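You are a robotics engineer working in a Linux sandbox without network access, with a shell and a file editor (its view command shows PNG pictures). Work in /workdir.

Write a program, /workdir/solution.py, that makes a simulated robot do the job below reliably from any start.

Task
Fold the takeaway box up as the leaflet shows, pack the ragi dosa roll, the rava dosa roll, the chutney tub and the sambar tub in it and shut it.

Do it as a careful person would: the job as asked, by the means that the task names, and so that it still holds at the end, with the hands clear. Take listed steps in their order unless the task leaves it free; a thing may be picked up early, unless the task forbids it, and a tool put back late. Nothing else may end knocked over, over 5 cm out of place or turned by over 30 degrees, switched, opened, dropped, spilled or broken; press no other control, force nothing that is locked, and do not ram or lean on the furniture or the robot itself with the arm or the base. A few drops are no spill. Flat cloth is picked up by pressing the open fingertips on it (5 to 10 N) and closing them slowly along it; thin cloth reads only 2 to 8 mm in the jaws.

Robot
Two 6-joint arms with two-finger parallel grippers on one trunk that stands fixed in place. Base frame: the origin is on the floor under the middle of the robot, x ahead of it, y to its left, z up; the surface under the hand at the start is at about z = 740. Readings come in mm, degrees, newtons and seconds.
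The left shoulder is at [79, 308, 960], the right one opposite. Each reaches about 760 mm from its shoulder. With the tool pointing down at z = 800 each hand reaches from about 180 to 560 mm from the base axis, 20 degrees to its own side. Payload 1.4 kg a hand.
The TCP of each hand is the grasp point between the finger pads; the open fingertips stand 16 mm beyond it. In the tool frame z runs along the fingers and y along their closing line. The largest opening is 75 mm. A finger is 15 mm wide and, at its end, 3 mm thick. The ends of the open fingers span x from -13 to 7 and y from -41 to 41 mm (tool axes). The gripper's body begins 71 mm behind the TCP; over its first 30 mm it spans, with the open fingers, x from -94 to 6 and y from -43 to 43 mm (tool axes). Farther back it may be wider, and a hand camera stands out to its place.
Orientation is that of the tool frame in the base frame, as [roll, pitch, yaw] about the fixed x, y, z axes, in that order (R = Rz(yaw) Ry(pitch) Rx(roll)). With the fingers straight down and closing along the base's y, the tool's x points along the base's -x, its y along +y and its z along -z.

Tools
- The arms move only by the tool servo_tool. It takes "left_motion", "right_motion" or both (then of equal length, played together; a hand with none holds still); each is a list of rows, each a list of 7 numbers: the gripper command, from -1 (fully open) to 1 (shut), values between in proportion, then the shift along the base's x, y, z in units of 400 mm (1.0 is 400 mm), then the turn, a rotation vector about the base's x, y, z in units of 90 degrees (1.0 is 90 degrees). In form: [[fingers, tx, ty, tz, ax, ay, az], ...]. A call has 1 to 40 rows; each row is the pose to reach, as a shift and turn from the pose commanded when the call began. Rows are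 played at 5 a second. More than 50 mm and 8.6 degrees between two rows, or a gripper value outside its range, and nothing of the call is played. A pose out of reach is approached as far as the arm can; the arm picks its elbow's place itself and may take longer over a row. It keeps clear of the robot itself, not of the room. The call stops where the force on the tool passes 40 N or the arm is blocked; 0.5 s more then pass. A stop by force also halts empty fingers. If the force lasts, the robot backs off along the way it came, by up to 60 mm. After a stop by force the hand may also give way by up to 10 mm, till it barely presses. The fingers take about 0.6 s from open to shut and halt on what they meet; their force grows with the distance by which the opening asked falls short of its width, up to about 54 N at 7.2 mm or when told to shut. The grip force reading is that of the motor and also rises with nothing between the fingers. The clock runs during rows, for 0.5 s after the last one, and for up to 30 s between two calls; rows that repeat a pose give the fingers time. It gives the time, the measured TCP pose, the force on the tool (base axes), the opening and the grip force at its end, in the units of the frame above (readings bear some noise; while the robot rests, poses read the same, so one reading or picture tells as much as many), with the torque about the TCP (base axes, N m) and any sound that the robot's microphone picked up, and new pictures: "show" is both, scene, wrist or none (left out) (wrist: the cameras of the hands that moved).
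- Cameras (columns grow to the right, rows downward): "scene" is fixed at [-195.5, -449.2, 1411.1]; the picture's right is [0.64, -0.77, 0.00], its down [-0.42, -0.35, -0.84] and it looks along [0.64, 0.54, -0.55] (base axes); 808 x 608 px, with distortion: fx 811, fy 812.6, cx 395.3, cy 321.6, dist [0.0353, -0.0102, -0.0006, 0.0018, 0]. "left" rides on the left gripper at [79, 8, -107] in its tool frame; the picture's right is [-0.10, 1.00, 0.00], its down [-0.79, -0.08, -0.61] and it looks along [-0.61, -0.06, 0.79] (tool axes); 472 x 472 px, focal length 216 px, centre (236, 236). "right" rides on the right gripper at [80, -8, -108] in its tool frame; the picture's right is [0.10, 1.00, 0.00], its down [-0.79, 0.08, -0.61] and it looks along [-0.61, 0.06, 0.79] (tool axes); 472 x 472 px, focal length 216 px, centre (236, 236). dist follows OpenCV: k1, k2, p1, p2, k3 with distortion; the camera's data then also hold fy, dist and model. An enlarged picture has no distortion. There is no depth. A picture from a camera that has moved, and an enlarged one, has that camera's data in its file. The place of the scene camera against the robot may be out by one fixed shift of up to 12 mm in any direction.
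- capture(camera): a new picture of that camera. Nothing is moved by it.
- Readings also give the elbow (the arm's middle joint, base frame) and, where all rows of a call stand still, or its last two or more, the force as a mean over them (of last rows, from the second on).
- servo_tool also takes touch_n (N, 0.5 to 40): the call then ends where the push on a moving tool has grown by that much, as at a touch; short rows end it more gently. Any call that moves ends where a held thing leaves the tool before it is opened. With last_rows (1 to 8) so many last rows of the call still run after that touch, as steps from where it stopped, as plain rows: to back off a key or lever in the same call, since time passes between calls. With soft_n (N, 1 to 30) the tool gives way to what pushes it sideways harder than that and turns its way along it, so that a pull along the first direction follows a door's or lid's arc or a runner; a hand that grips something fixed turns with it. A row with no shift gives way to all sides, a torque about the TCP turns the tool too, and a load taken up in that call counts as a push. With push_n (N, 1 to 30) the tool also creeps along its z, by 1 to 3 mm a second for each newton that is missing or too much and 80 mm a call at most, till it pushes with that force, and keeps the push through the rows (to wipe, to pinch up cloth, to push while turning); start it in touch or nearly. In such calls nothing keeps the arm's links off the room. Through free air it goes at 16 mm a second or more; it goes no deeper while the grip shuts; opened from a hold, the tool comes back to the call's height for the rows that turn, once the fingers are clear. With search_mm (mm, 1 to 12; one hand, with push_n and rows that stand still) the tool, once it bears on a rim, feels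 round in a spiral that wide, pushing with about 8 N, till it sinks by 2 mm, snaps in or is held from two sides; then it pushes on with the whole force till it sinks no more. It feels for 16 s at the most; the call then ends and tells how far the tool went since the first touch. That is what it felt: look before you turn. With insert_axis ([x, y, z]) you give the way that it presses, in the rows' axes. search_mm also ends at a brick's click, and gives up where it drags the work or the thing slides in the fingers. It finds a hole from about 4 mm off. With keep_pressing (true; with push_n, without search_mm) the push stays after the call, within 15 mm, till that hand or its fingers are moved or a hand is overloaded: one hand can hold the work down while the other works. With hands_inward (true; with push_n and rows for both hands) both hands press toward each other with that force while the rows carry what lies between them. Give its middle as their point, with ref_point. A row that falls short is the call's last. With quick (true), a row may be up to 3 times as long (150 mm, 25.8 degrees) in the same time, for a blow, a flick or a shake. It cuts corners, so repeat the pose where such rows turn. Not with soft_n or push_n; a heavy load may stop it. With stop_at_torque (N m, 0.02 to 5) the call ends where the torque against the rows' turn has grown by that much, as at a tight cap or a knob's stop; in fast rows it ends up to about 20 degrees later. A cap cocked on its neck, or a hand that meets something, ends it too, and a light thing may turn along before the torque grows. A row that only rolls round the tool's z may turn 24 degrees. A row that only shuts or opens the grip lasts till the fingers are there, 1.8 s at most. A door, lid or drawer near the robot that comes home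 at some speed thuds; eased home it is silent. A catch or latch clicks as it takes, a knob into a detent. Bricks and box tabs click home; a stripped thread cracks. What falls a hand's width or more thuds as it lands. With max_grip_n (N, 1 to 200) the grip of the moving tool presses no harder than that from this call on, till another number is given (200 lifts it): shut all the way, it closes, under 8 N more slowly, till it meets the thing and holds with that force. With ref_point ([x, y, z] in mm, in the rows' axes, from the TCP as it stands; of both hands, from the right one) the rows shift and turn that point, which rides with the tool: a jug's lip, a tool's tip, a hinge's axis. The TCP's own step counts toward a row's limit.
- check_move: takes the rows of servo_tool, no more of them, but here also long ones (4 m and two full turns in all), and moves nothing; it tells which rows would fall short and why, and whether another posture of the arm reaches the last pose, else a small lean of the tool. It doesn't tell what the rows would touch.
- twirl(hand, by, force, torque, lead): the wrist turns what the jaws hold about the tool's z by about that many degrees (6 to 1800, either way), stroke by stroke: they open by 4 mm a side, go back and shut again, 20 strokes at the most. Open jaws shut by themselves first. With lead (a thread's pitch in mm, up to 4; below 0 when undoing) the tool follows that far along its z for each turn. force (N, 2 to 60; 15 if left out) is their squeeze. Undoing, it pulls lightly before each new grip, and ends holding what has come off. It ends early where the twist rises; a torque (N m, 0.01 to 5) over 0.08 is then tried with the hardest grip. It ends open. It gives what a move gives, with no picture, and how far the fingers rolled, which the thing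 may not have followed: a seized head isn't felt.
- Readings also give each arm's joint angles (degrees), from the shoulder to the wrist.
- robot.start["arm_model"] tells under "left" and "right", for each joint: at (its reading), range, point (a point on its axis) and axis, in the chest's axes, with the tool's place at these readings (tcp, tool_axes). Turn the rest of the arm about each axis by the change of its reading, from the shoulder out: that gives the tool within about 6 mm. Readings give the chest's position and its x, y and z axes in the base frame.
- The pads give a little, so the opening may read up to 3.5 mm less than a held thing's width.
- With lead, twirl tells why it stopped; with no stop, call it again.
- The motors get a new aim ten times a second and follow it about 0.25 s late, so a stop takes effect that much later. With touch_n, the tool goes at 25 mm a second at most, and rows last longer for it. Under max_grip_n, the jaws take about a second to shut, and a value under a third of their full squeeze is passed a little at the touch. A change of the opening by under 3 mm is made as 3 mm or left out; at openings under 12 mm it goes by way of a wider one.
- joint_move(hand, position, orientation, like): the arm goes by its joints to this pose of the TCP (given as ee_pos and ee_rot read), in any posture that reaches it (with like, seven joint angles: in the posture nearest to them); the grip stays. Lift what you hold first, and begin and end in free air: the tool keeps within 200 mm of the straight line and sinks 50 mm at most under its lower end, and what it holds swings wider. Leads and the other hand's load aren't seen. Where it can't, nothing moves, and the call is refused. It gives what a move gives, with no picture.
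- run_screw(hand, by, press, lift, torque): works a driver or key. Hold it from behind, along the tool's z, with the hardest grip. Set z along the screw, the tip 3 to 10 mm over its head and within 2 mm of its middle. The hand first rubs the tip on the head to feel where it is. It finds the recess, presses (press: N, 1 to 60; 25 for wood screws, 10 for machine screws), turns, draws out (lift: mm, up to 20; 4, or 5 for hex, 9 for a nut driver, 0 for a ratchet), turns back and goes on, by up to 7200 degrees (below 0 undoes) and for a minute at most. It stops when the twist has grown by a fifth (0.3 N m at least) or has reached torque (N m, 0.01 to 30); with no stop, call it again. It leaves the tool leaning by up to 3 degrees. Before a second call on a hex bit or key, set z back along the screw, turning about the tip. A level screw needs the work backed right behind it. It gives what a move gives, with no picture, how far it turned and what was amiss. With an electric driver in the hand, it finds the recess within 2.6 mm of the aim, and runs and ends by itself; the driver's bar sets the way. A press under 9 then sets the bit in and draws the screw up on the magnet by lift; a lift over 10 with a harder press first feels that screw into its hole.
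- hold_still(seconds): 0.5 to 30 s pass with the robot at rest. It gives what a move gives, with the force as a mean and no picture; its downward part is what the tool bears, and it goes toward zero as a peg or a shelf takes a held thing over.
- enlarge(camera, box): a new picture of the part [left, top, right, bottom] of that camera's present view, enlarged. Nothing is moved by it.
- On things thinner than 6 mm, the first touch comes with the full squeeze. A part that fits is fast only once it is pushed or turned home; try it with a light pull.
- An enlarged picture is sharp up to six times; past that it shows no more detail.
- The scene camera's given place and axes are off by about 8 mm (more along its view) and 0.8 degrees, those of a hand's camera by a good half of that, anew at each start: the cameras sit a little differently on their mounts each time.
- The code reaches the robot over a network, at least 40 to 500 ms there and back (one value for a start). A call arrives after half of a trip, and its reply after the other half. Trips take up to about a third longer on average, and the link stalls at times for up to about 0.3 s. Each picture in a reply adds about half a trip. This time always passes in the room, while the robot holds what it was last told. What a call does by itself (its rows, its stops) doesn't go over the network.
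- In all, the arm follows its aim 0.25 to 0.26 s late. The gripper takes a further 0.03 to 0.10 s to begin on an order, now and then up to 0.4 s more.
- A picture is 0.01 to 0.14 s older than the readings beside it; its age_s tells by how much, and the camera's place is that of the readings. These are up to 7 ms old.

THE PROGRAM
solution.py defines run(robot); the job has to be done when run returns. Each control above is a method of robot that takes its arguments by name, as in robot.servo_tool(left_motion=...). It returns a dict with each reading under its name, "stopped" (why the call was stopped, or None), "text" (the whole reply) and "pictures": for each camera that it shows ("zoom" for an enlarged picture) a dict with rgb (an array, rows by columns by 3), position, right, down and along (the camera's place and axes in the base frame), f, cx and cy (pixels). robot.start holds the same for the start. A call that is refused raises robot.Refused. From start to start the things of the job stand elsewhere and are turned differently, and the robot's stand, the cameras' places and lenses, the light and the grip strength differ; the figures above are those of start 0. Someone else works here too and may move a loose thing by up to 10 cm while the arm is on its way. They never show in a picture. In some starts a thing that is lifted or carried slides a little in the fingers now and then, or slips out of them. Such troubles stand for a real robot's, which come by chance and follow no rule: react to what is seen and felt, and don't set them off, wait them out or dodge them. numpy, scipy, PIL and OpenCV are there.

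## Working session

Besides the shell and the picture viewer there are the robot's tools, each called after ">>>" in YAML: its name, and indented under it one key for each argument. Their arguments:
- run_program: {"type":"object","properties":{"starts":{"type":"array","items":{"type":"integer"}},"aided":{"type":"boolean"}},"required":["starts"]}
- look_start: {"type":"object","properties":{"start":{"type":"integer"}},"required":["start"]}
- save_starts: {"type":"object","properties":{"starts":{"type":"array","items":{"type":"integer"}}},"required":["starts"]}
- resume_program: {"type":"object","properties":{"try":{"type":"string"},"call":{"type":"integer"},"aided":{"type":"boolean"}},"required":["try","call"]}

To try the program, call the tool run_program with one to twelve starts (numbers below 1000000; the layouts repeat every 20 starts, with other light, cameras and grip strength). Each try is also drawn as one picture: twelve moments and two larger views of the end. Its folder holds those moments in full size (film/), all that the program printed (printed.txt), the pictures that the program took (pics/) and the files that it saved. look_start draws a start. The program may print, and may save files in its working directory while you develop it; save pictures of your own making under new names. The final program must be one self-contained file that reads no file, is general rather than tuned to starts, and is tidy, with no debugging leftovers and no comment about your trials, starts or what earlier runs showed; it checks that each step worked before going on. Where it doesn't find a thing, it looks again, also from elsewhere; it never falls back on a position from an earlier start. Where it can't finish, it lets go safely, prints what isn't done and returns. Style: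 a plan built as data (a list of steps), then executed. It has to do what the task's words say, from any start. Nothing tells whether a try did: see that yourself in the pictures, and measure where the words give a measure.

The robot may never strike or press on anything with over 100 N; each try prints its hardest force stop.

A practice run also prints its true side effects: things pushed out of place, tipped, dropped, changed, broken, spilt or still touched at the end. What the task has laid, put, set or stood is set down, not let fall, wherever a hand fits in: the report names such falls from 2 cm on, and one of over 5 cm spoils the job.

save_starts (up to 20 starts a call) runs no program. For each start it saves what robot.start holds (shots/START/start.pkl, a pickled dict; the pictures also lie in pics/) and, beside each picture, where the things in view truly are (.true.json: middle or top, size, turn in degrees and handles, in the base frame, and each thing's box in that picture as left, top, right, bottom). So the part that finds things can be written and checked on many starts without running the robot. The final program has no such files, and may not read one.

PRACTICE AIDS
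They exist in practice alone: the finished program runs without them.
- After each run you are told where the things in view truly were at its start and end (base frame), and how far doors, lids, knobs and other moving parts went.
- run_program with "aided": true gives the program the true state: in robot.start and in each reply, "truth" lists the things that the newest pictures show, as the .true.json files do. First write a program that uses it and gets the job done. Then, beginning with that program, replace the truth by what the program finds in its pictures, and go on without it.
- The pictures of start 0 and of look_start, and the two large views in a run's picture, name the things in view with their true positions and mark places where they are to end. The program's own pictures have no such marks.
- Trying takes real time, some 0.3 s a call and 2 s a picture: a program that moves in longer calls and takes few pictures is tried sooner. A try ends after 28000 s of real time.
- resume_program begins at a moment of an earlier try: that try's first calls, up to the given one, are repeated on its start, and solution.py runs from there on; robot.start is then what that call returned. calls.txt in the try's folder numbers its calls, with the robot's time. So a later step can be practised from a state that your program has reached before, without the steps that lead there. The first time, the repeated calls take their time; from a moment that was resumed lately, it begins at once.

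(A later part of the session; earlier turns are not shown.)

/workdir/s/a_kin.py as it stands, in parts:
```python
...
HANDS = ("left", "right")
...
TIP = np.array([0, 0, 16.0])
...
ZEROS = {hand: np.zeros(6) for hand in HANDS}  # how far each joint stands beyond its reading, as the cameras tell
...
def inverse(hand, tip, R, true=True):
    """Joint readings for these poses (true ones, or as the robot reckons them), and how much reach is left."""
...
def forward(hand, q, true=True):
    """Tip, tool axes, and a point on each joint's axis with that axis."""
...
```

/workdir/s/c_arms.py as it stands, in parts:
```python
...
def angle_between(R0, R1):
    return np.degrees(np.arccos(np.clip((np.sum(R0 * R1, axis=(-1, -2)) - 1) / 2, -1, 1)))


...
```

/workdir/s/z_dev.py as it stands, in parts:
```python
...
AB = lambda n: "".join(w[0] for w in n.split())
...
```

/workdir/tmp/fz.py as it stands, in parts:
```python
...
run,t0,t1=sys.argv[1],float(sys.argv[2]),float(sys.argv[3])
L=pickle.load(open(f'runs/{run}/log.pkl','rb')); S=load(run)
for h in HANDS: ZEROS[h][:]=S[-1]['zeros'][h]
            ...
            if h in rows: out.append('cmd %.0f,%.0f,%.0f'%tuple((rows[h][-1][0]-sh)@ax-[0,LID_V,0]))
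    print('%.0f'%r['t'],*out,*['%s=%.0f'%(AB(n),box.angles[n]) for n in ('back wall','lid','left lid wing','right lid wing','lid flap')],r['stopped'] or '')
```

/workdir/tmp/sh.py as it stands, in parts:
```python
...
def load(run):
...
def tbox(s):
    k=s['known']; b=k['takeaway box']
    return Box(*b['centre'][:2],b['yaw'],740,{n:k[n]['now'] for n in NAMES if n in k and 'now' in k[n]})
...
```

View /workdir/tmp/m.png

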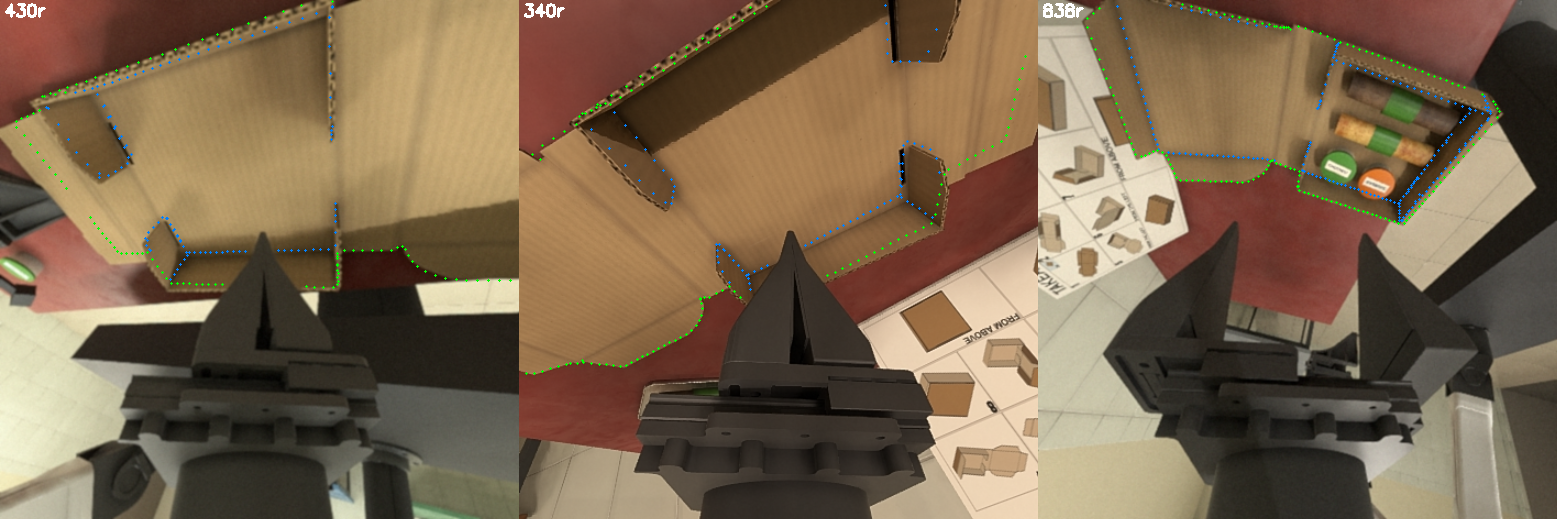

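```bash
cd /workdir; python3 tmp/fz.py 072_start5 1150 1176 | cut -c1-200; echo; python3 tmp/fz.py 072_start8 1040 1058| cut -c1-200; echo; python3 tmp/fz.py 072_start6 1104 1122| cut -c1-200;  echo; python3 tmp/fz.py 072_start15 940 953| cut -c1-200
```

```text
1152 l u=-54 s=249 d=16 z=289 Z=[0.41, -0.84, -0.35] X=[0.9, 0.4, 0.2] cmd -54,248,16 r u=63 s=-54 d=187 z=2 Z=[-0.03, -0.94, -0.33] X=[0.9, -0.1, 0.3] bw=47 l=38 llw=75 rlw=76 lf=-9 
1157 l u=-35 s=205 d=86 z=238 Z=[0.41, -0.89, -0.19] X=[0.9, 0.4, 0.1] cmd -35,206,86 r u=63 s=-23 d=193 z=3 Z=[-0.03, -0.98, -0.17] X=[0.9, -0.1, 0.3] bw=47 l=48 llw=75 rlw=76 lf=-6 
1159 l u=-35 s=206 d=82 z=238 Z=[0.41, -0.89, -0.18] X=[0.9, 0.4, 0.1] cmd -35,207,82 r u=63 s=-20 d=193 z=3 Z=[-0.03, -0.99, -0.15] X=[0.9, -0.1, 0.3] bw=47 l=49 llw=75 rlw=76 lf=-7 
1164 l u=-41 s=101 d=-102 z=183 Z=[0.38, -0.52, -0.77] X=[0.9, 0.2, 0.3] cmd -62,104,-120 r u=57 s=95 d=175 z=4 Z=[-0.11, -0.92, 0.38] X=[1.0, -0.0, 0.3] bw=47 l=82 llw=74 rlw=76 lf=100 
1166 l u=-41 s=101 d=-103 z=184 Z=[0.38, -0.51, -0.77] X=[0.9, 0.2, 0.3] cmd -62,104,-120 r u=57 s=95 d=175 z=4 Z=[-0.11, -0.92, 0.38] X=[1.0, -0.0, 0.3] bw=47 l=82 llw=74 rlw=76 lf=100 
1168 l u=-35 s=189 d=-13 z=228 Z=[0.38, -0.59, -0.71] X=[0.9, 0.2, 0.3] cmd -37,194,-18 r u=59 s=2 d=197 z=3 Z=[-0.09, -0.99, -0.08] X=[0.9, -0.1, 0.3] bw=47 l=55 llw=75 rlw=76 lf=60 
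1170 l u=-37 s=192 d=-17 z=232 Z=[0.38, -0.58, -0.72] X=[0.9, 0.2, 0.3] cmd -37,194,-18 r u=59 s=2 d=197 z=3 Z=[-0.09, -0.99, -0.08] X=[0.9, -0.1, 0.3] bw=47 l=55 llw=75 rlw=76 lf=56 
1172 l u=-57 s=189 d=176 z=256 Z=[0.37, -0.04, -0.93] X=[0.9, 0.0, 0.4] cmd -58,189,177 r u=59 s=-95 d=187 z=3 Z=[-0.09, -0.75, -0.65] X=[0.9, -0.3, 0.2] bw=11 l=55 llw=75 rlw=76 lf=56 
1176 r u=59 s=-95 d=187 z=3 Z=[-0.09, -0.75, -0.65] X=[0.9, -0.3, 0.2] bw=11 l=55 llw=75 rlw=76 lf=56 

1045 l u=-48 s=204 d=84 z=250 Z=[0.4, -0.83, -0.38] X=[0.9, 0.4, 0.2] cmd -48,204,82 r u=48 s=-56 d=179 z=2 Z=[0.0, -0.99, -0.11] X=[1.0, 0.0, -0.0] bw=42 l=41 llw=70 rlw=82 lf=2 
1045 l u=-48 s=204 d=84 z=250 Z=[0.4, -0.83, -0.38] X=[0.9, 0.4, 0.2] cmd -48,204,82 r u=48 s=-56 d=179 z=2 Z=[0.0, -0.99, -0.11] X=[1.0, 0.0, -0.0] bw=42 l=41 llw=70 rlw=82 lf=2 
1046 l u=-48 s=206 d=82 z=250 Z=[0.4, -0.84, -0.37] X=[0.9, 0.4, 0.2] cmd -48,205,80 r u=48 s=-54 d=179 z=2 Z=[0.0, -0.99, -0.1] X=[1.0, 0.0, -0.0] bw=42 l=42 llw=70 rlw=82 lf=5 
1052 l u=-61 s=111 d=-104 z=180 Z=[0.36, -0.42, -0.83] X=[0.9, 0.2, 0.3] cmd -73,106,-107 r u=44 s=49 d=200 z=4 Z=[-0.01, -0.94, 0.35] X=[1.0, -0.0, -0.1] bw=42 l=71 llw=69 rlw=82 lf=101 
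1052 l u=-61 s=111 d=-104 z=180 Z=[0.36, -0.42, -0.83] X=[0.9, 0.2, 0.3] cmd -73,106,-107 r u=44 s=49 d=200 z=4 Z=[-0.01, -0.94, 0.35] X=[1.0, -0.0, -0.1] bw=42 l=71 llw=69 rlw=82 lf=101 
1055 l u=-52 s=190 d=-23 z=228 Z=[0.38, -0.59, -0.71] X=[0.9, 0.3, 0.3] cmd -52,189,-24 r u=48 s=-29 d=203 z=2 Z=[-0.0, -1.0, 0.02] X=[1.0, -0.0, -0.0] bw=42 l=50 llw=69 rlw=82 lf=60 
1056 l u=-52 s=191 d=-7 z=228 Z=[0.38, -0.53, -0.76] X=[0.9, 0.2, 0.3] cmd -52,190,-8 r u=48 s=-45 d=200 z=2 Z=[-0.0, -1.0, -0.06] X=[1.0, 0.0, -0.0] bw=42 l=45 llw=69 rlw=82 lf=58 
1058 l u=-70 s=188 d=163 z=259 Z=[0.38, -0.07, -0.92] X=[0.9, 0.0, 0.4] cmd -72,186,164 r u=49 s=-127 d=174 z=2 Z=[-0.0, -0.83, -0.56] X=[1.0, 0.0, -0.0] bw=12 l=45 llw=69 rlw=82 lf=58 

1109 l u=-48 s=-33 d=184 z=5 Z=[-0.18, -0.96, -0.2] X=[0.9, -0.2, 0.3] r u=39 s=210 d=67 z=248 Z=[-0.41, -0.88, -0.26] X=[0.9, -0.4, -0.1] cmd 41,210,64 bw=43 l=47 llw=79 rlw=69 lf=-6 
1109 l u=-48 s=-33 d=184 z=5 Z=[-0.18, -0.96, -0.2] X=[0.9, -0.2, 0.3] r u=39 s=210 d=67 z=248 Z=[-0.41, -0.88, -0.26] X=[0.9, -0.4, -0.1] cmd 41,210,64 bw=43 l=47 llw=79 rlw=69 lf=-6 
1110 l u=-48 s=-37 d=184 z=5 Z=[-0.18, -0.96, -0.22] X=[0.9, -0.2, 0.3] r u=39 s=208 d=71 z=247 Z=[-0.4, -0.87, -0.28] X=[0.9, -0.4, -0.1] cmd 41,209,68 bw=43 l=46 llw=79 rlw=69 lf=1 
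1115 l u=-49 s=-87 d=166 z=5 Z=[-0.17, -0.86, -0.48] X=[0.9, -0.3, 0.2] r u=38 s=161 d=-43 z=178 Z=[-0.4, 0.23, -0.89] X=[0.9, 0.1, -0.4] cmd 40,162,-45 bw=43 l=30 llw=79 rlw=69 lf=120 
1116 l u=-49 s=-87 d=166 z=5 Z=[-0.17, -0.86, -0.48] X=[0.9, -0.3, 0.2] r u=39 s=161 d=-43 z=178 Z=[-0.4, 0.23, -0.89] X=[0.9, 0.1, -0.4] cmd 40,162,-45 bw=43 l=30 llw=79 rlw=69 lf=120 
1118 l u=-48 s=-79 d=170 z=5 Z=[-0.17, -0.88, -0.44] X=[0.9, -0.3, 0.2] r u=39 s=193 d=17 z=228 Z=[-0.4, -0.35, -0.85] X=[0.9, -0.2, -0.4] cmd 40,192,17 bw=43 l=32 llw=79 rlw=69 lf=69 
1120 l u=-48 s=-79 d=170 z=5 Z=[-0.17, -0.88, -0.44] X=[0.9, -0.3, 0.2] r u=39 s=192 d=17 z=228 Z=[-0.4, -0.35, -0.85] X=[0.9, -0.2, -0.4] cmd 40,192,17 bw=43 l=32 llw=79 rlw=69 lf=67 
1121 l u=-48 s=-79 d=170 z=5 Z=[-0.17, -0.88, -0.44] X=[0.9, -0.3, 0.2] r u=61 s=211 d=63 z=258 Z=[-0.4, -0.35, -0.85] X=[0.9, -0.2, -0.4] cmd 62,211,64 bw=43 l=32 llw=79 rlw=69 lf=67 

942 l u=-42 s=207 d=3 z=249 Z=[0.4, -0.9, -0.14] X=[-0.9, -0.4, -0.0] cmd -42,207,4 r u=51 s=-9 d=182 z=4 Z=[0.24, -0.97, 0.1] X=[-0.9, -0.2, 0.4] bw=58 l=43 llw=73 rlw=78 lf=2 
944 l u=-42 s=206 d=-0 z=249 Z=[0.4, -0.91, -0.13] X=[-0.9, -0.4, -0.0] cmd -42,206,0 r u=51 s=-7 d=181 z=4 Z=[0.24, -0.97, 0.11] X=[-0.9, -0.2, 0.4] bw=60 l=42 llw=73 rlw=78 lf=8 
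949 l u=-46 s=136 d=-103 z=174 Z=[0.38, -0.0, -0.92] X=[-0.9, -0.0, -0.4] cmd -46,136,-102 r u=51 s=-59 d=170 z=4 Z=[0.24, -0.96, -0.18] X=[-0.9, -0.3, 0.3] bw=60 l=25 llw=73 rlw=78 lf=123 
949 l u=-46 s=136 d=-103 z=174 Z=[0.38, -0.0, -0.92] X=[-0.9, -0.0, -0.4] cmd -46,136,-102 r u=51 s=-59 d=170 z=4 Z=[0.24, -0.96, -0.18] X=[-0.9, -0.3, 0.3] bw=60 l=25 llw=73 rlw=78 lf=123 
952 l u=-44 s=178 d=-60 z=223 Z=[0.39, -0.58, -0.71] X=[-0.9, -0.3, -0.3] cmd -45,178,-59 r u=51 s=-49 d=174 z=4 Z=[0.24, -0.96, -0.12] X=[-0.9, -0.3, 0.3] bw=60 l=28 llw=73 rlw=78 lf=70 
```

```bash
cd /workdir; cat > tmp/wz.py <<'E'
"""wz.py RUN t0 t1 : world tips, commands, box"""
import sys; sys.path.insert(0,'/workdir/tmp')
from sh import *
run,t0,t1=sys.argv[1],float(sys.argv[2]),float(sys.argv[3])
L=pickle.load(open(f'runs/{run}/log.pkl','rb')); S=load(run)
for h in HANDS: ZEROS[h][:]=S[-1]['zeros'][h]
for rows,r in L:
    if not t0<=r['t']<=t1: continue
    T={t['name'].replace('takeaway box ',''):t for t in r.get('truth',[])}; out=[]
    for h in rows:
        R=Rotation.from_euler('xyz',r[h+'_ee_rot'],degrees=True).as_matrix(); q=inverse(h,r[h+'_ee_pos']+R@TIP,R,true=False)[0]
        tip,R=forward(h,q)[:2]
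        out.append(f"{h[0]} {tip.round().astype(int).tolist()} lag {(rows[h][-1][0]-tip).round().astype(int).tolist()} {angle_between(R,rows[h][-1][1]):.0f}deg w={r[h+'_width']:.0f} n={len(rows[h])}"+(f" q={np.degrees(q).round().astype(int).tolist()}" if len(sys.argv)>4 else ''))
    b=T.get('takeaway box')
    print('%.0f'%r['t'],*out,b and (*map(int,b['centre'][:2]),int(b['yaw']%360)),*['%s=%.0f'%(AB(n),T[n]['now']) for n in ('back wall','lid','left lid wing','right lid wing','lid flap') if n in T],r['stopped'] or '',r.get('heard') or '')
E
python3 tmp/wz.py 072_start8 1040 1060 q; echo;  python3 tmp/wz.py 072_start5 1155 1172 q; grep "arrange lid flap" runs/072_start{5,8}/detail.txt
```

```text
1045 l [439, 43, 990] lag [2, 0, -1] 0deg w=17 n=9 q=[-23, 13, 96, 45, -17, -113] (363, -5, 270) l=41 llw=70 lf=2  
1045 l [439, 43, 990] lag [2, 0, -1] 0deg w=17 n=13 q=[-23, 13, 96, 45, -17, -113] (363, -5, 270) l=41 llw=70 lf=2  
1046 l [439, 43, 990] lag [2, 0, -1] 0deg w=2 n=4 q=[-23, 13, 96, 45, -17, -113] (363, -5, 270) l=42 llw=70 lf=5  
1052 l [591, 33, 920] lag [6, 12, -4] 3deg w=3 n=22 q=[-21, 45, 117, -69, -8, -90] (398, -11, 265) l=71 llw=69 lf=101  
1052 l [591, 33, 920] lag [6, 12, -4] 3deg w=3 n=1 q=[-21, 45, 117, -69, -8, -90] (398, -11, 265) l=71 llw=69 lf=101  
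1055 l [538, 44, 968] lag [1, 0, -1] 0deg w=2 n=9 q=[-22, 17, 112, -6, -8, -103] (384, -5, 269) l=50 llw=69 lf=60  
1056 l [538, 45, 968] lag [1, 0, -1] 0deg w=30 n=4 q=[-22, 17, 112, -6, -8, -103] (384, -5, 269) l=45 llw=69 lf=58  
1058 l [501, 64, 999] lag [-2, 2, -1] 0deg w=30 n=3 q=[-21, 6, 119, -1, -9, -103] (384, -4, 269) bw=12  

1157 l [410, 34, 978] lag [0, -1, 1] 0deg w=16 n=12 q=[-24, 13, 97, 46, -18, -105] (373, 4, 261) l=48 llw=75 lf=-6  
1159 l [410, 34, 978] lag [0, 0, 1] 0deg w=2 n=4 q=[-24, 13, 97, 46, -18, -106] (373, 4, 261) l=49 llw=75 lf=-7  
1164 l [551, -9, 923] lag [18, 17, 13] 7deg w=3 n=22 q=[-23, 50, 116, -82, -16, -89] (397, -5, 253) l=82 llw=74 lf=100  
1166 l [551, -9, 924] lag [18, 17, 12] 7deg w=3 n=3 q=[-23, 50, 116, -83, -16, -89] (397, -5, 253) l=82 llw=74 lf=100  
1168 l [503, 16, 968] lag [4, 1, 5] 2deg w=2 n=9 q=[-24, 16, 122, -23, -11, -97] (390, 4, 258) l=55 llw=75 lf=60  
1170 l [506, 17, 972] lag [1, 1, 2] 1deg w=30 n=4 q=[-24, 16, 122, -23, -11, -97] (390, 4, 258) llw=75 lf=56  
1172 l [467, 46, 996] lag [0, 1, 1] 0deg w=30 n=3 q=[-22, 3, 130, -19, -12, -97] (390, 4, 258) bw=11  
runs/072_start5/detail.txt:[509 t=1138] arrange lid flap [367.2  -1.9 260.5] 18 None
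runs/072_start5/detail.txt:[532 t=1198] arrange lid flap [385.4  -1.8 257.8] 25 None
runs/072_start8/detail.txt:[547 t=1012] arrange lid flap [392.5  27.5 -80.8] 18 [365.   0. -90.]
runs/072_start8/detail.txt:[579 t=1082] arrange lid flap [383.5   2.7 -90.1] 22 [345.  20. -90.]
```

```bash
cd /workdir && ls && wc -l s/*.py
```

```text
__pycache__
exp.py
log.pkl
mk.sh
old
ops.py
pics
runs
s
s_bak1
s_bak2
shots
solution.py
src
start0
tmp
   188 s/a_kin.py
   103 s/b_box.py
   136 s/c_arms.py
   409 s/d_eyes.py
   377 s/e_cell.py
   740 s/f_ops.py
    92 s/g_plan.py
    82 s/z_dev.py
  2127 total
```

```bash
cd /workdir && cat s/b_box.py s/c_arms.py
```

```text
# ----------------------------------------------------------------- the box

# In the box's frame u runs across and v toward the lid, from the middle of the base.
CARD = 3.0
SIDE_U, END_V, EAR_V, WALL = 91.6, 96.5, 93.2, 53.1
LID_V, FLAP_V, WING_U = 149.6, 332.8, 87.0


def panel_table():
    """name: (parent, point on the crease, direction away from the crease, outline), all as it lies flat."""
    def strip(u0, v0, u1, v1):
        return [(-u0, v0), (u0, v0), (u1, v1), (-u1, v1)]

    table = {
        "base": (None, (0, 0), (0, 1), strip(SIDE_U, -END_V, SIDE_U, END_V)),
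        "front wall": ("base", (0, -END_V), (0, -1), strip(93.5, -END_V, 93.5, -149.7)),
        "wall top": ("front wall", (0, -149.7), (0, -1), strip(89.5, -149.7, 89.5, -156.3)),
        "inner wall": ("wall top", (0, -156.3), (0, -1), strip(89.5, -156.3, 86.5, -207.5)),
        "back wall": ("base", (0, END_V), (0, 1), strip(92, END_V, 92, LID_V)),
        "lid": ("back wall", (0, LID_V), (0, 1), strip(WING_U, LID_V, WING_U, FLAP_V)),
        "lid flap": ("lid", (0, FLAP_V), (0, 1), strip(82, FLAP_V, 70, 377)),
    }
    for s, side in SIDES.items():
        table[f"{side} side"] = ("base", (s * SIDE_U, 0), (s, 0),
                                 [(s * SIDE_U, -94), (s * 144.8, -94), (s * 144.8, 94), (s * SIDE_U, 94)])
        wing = [(WING_U, 155), (110, 167), (125, 184), (133, 204), (133, 307), (WING_U, 325)]
        table[f"{side} lid wing"] = ("lid", (s * WING_U, 0), (s, 0), [(s * u, v) for u, v in wing])
        for t, end in ENDS.items():
            ear = [(95, EAR_V), (143, EAR_V), (143, 133), (133, 153), (95, 153)]
            table[f"{side} {end} ear"] = (f"{side} side", (0, t * EAR_V), (0, t), [(s * u, t * v) for u, v in ear])
    return table


SIDES, ENDS = {1: "right", -1: "left"}, {-1: "front", 1: "back"}
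PANELS = panel_table()
NAMES = list(PANELS)
PARENTS = [NAMES.index(parent or "base") for parent, _, _, _ in PANELS.values()]
CREASES = np.array([(*crease, 0.0) for _, crease, _, _ in PANELS.values()])
CREASE_LINES = np.array([(away[1], -away[0], 0.0) for _, _, away, _ in PANELS.values()])


def signs(name):
    """On which side of the base a panel hangs, along u and along v."""
    return np.sign(np.mean(PANELS[name][3], axis=0)).astype(int).tolist()


def spread(outline, step=10):
    """Points all over a convex outline."""
    outline = np.array(outline, np.float32)
    rim = [np.linspace(a, b, int(norm(b - a) / step) + 1, endpoint=False)
           for a, b in zip(outline, np.roll(outline, -1, axis=0))]
    grid = itertools.product(*(np.arange(lo + step, hi, step) for lo, hi in zip(outline.min(0), outline.max(0))))
    inside = [p for p in grid if cv2.pointPolygonTest(outline, (float(p[0]), float(p[1])), False) > 0]
    return np.vstack(rim + [np.reshape(inside, (-1, 2))])


PANEL_POINTS = {name: spread(panel[3]) for name, panel in PANELS.items()}


class Box:
    """Where the box stands and how far each panel is folded."""

    def __init__(self, x, y, yaw, level, angles=None):
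        self.origin, self.yaw, self.place = np.array([x, y, level], float), yaw, np.array([x, y, yaw], float)
        self.U, self.V = heading(yaw), heading(yaw + 90)
        self.angles, self.cache = {**dict.fromkeys(PANELS, 0.0), **(angles or {})}, None

    def moved(self, x, y, yaw):
        return Box(x, y, yaw, self.origin[2], self.angles)

    def folded(self, angles):
        return Box(*self.origin[:2], self.yaw, self.origin[2], {**self.angles, **angles})

    def at(self, u, v, z=0.0):
        return self.origin + times(u, self.U) + times(v, self.V) + times(z, UP)

    def frames(self):
        """For each panel, the shift and axes that take its flat (u, v, 0) into the room."""
        if self.cache is None:
            bends = turn(CREASE_LINES, [self.angles[name] for name in NAMES])
            shifts, axes = [self.origin + UP * CARD / 2], [np.column_stack([self.U, self.V, UP])]
            for parent, crease, bend in zip(PARENTS[1:], CREASES[1:], bends[1:]):
                axes.append(axes[parent] @ bend)
                shifts.append(shifts[parent] + (axes[parent] - axes[-1]) @ crease)
            self.cache = np.array(shifts), np.array(axes)
        return self.cache

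    def frame(self, name):
        return [part[NAMES.index(name)] for part in self.frames()]

    def on(self, name, flat):
        shift, axes = self.frame(name)
        return shift + np.asarray(flat, float) @ axes[:, :2].T

    def points(self, without=()):
        return np.vstack([self.on(name, PANEL_POINTS[name]) for name in PANELS if name not in without])

    def change_to(self, other):
        """Shift and turn that take points on this box to the same points on the other."""
        spin = turn(UP, other.yaw - self.yaw)
        return other.origin - spin @ self.origin, spin


# ------------------------------------------------------------------ motion

ROW_MM, ROW_DEGREES, ROWS_A_CALL = 44.0, 7.5, 22
PARKED = {hand: (np.array([290.0, 400 * s, 900]), aim(-UP, heading(180))) for hand, s in zip(HANDS, (1, -1))}


class Trouble(Exception):
    """A step did not go as planned."""


def angle_between(R0, R1):
    return np.degrees(np.arccos(np.clip((np.sum(R0 * R1, axis=(-1, -2)) - 1) / 2, -1, 1)))


class Arms:
    """Moves the hands and tells where they are and what they feel."""

    def __init__(self, robot):
        self.robot, self.reading = robot, robot.start
        self.command = {hand: self.joints(hand) for hand in HANDS}
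        self.bias = {hand: np.zeros(3) for hand in HANDS}  # what a hand's camera last saw of its place's error
        self.jaws = {hand: self.width(hand) for hand in HANDS}
        self.clicks = 0

    def joints(self, hand):
        R = Rotation.from_euler("xyz", self.reading[hand + "_ee_rot"], degrees=True).as_matrix()
        return inverse(hand, self.reading[hand + "_ee_pos"] + R @ TIP, R, true=False)[0]

    def sent(self, hand):
        tip, R = forward(hand, self.command[hand])[:2]
        return tip + self.bias[hand], R

    def width(self, hand):
        return float(np.clip(self.reading[hand + "_width"], 0, OPEN))

    def pose(self, hand):
        q = self.joints(hand)
        tip, R = forward(hand, q - FLEX * (self.command[hand] - q))[:2]
        return tip + self.bias[hand], R

    def force(self, hand, at):
        """The force with which a hand pushes at a point, from how far its joints lag."""
        q, weight = self.joints(hand), np.array([1, 1, 1, 5, 5, 5])
        torque = (self.command[hand] - q) * STIFFNESS
        return np.linalg.lstsq(levers(hand, q, at) * weight[:, None], torque * weight, rcond=None)[0]

    def balls(self, hand):
        return body(hand, *self.sent(hand), self.jaws[hand])[0]

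    def move(self, paths, step=ROW_MM, rest=0, carrying=False, **options):
        """Play each hand's list of (tip, axes, opening) together; what is left out stays as it is."""
        rows = {hand: [] for hand in paths}
        last = {hand: (*self.sent(hand), self.jaws[hand]) for hand in paths}
        for i in range(max(map(len, paths.values()))):
            goals = {hand: tuple(old if new is None else new for old, new in
                                 itertools.zip_longest(last[hand], path[min(i, len(path) - 1)]))
                     for hand, path in paths.items()}
            count = int(max(max(norm(goals[hand][0] - last[hand][0]) / step,
                                angle_between(goals[hand][1], last[hand][1]) / ROW_DEGREES) for hand in paths)) + 1
            for hand, (tip, R, width) in goals.items():
                tip0, R0, _ = last[hand]
                swing = Rotation.from_matrix(R @ R0.T).as_rotvec()
                rows[hand] += [(tip0 + (tip - tip0) * k, Rotation.from_rotvec(swing * k).as_matrix() @ R0, width)
                               for k in np.arange(1, count + 1) / count]
            last = goals
        rows = {hand: way + way[-1:] * rest for hand, way in rows.items()}
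        for first in range(0, len(next(iter(rows.values()))), ROWS_A_CALL):
            self.play({hand: way[first:first + ROWS_A_CALL] for hand, way in rows.items()}, step, carrying, options)

    def play(self, rows, step, carrying, options):
        motions, ends = {}, {}
        for hand, way in rows.items():
            tips, R, widths = map(np.array, zip(*way))
            q = np.vstack([self.command[hand], inverse(hand, tips - self.bias[hand], R)[0]])
            tips, R = forward(hand, q, true=False)[:2]
            shifts, turns = tips - tips[0] - (R - R[0]) @ TIP, Rotation.from_matrix(R @ R[0].T).as_rotvec()
            motions[hand + "_motion"] = np.c_[1 - 2 * widths / OPEN, shifts[1:] / 400, turns[1:] / (np.pi / 2)].tolist()
            ends[hand] = q[-1]
        try:
            self.reading = self.robot.servo_tool(**motions, **options)
        except self.robot.Refused as refusal:
            raise Trouble(f"a move was refused: {refusal}")
        self.clicks += str(self.reading.get("heard")).count("click")
        stopped = self.reading["stopped"]
        short = [hand for hand in rows if hand + " hand out of reach" in self.reading["text"]]
        for hand, way in rows.items():
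            self.command[hand] = self.joints(hand) if stopped or hand in short else ends[hand]
            self.jaws[hand] = way[-1][2]
        if stopped and "left the tool" in stopped and not carrying:
            row = int(re.search(r"row (\d+)", stopped).group(1))
            self.move({hand: way[min(row, len(way)) - 1:] for hand, way in rows.items()}, step, 0, carrying, **options)
        elif stopped or short:
            raise Trouble(stopped or f"the {short[0]} hand fell short")

    def go(self, hand, *path, **options):
        self.move({hand: path}, **options)

    def travel(self, hand, tip, R, width, tree, level, load=None):
        """Go through free air, round whatever is in the way; load: points on a held thing, in the tool's axes."""
        carrying = load is not None
        if not carrying:
            self.command[hand] = self.joints(hand)
        self.bias[hand] = np.zeros(3)
        wide = max(width, self.width(hand))
        other = self.balls(OTHER[hand])

        def room(q):
            tips, axes = forward(hand, q)[:2]
            balls, margin = body(hand, tips, axes, wide)
            free = np.minimum(clearance(balls, tree), (balls[..., 2] - RADII).min(axis=-1) - level)
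            if carrying:
                held = tips[:, None] + load @ np.swapaxes(axes, 1, 2)
                free = np.minimum(free, np.minimum(tree.query(held)[0] - 4, held[..., 2] - level).min(axis=-1))
            return np.stack([margin * 4, arm_gap(balls, other) * 2, free], axis=-1)

        def line(stops, count):
            return np.concatenate([np.linspace(a, b, count) for a, b in zip(stops, stops[1:])])

        start, goal = self.command[hand], inverse(hand, tip, R)[0]
        needed = np.minimum(room(np.array([start, goal])).min(axis=0) - 2, 15)
        random = np.random.default_rng(0)
        routes = [[start, goal]]
        for spread_ in (0.1, 0.2, 0.35, 0.6):
            for shares in [(0.5,), (0.25,), (0.75,), (0.2, 0.8)] * 15:
                detour = random.normal(0, spread_, 6) + spread_ * np.array([0, -0.7, -0.4, 0, 0, 0])
                routes.append([start, *(start + (goal - start) * k + detour for k in shares), goal])
        route = next((r for r in routes if (room(line(r, 25)) >= needed).all()), None)
        if route is None:
            raise Trouble(f"the {hand} hand has no free way")
        tips, axes = forward(hand, line(route, 150))[:2]
        rows = np.cumsum(np.maximum(norm(np.diff(tips, axis=0)) / ROW_MM,
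                                    angle_between(axes[1:], axes[:-1]) / ROW_DEGREES)) * 1.15
        picks = np.searchsorted(rows, np.arange(1, rows[-1]))
        self.go(hand, *((tips[i], axes[i], width) for i in picks), (tip, R, width), carrying=carrying)
```

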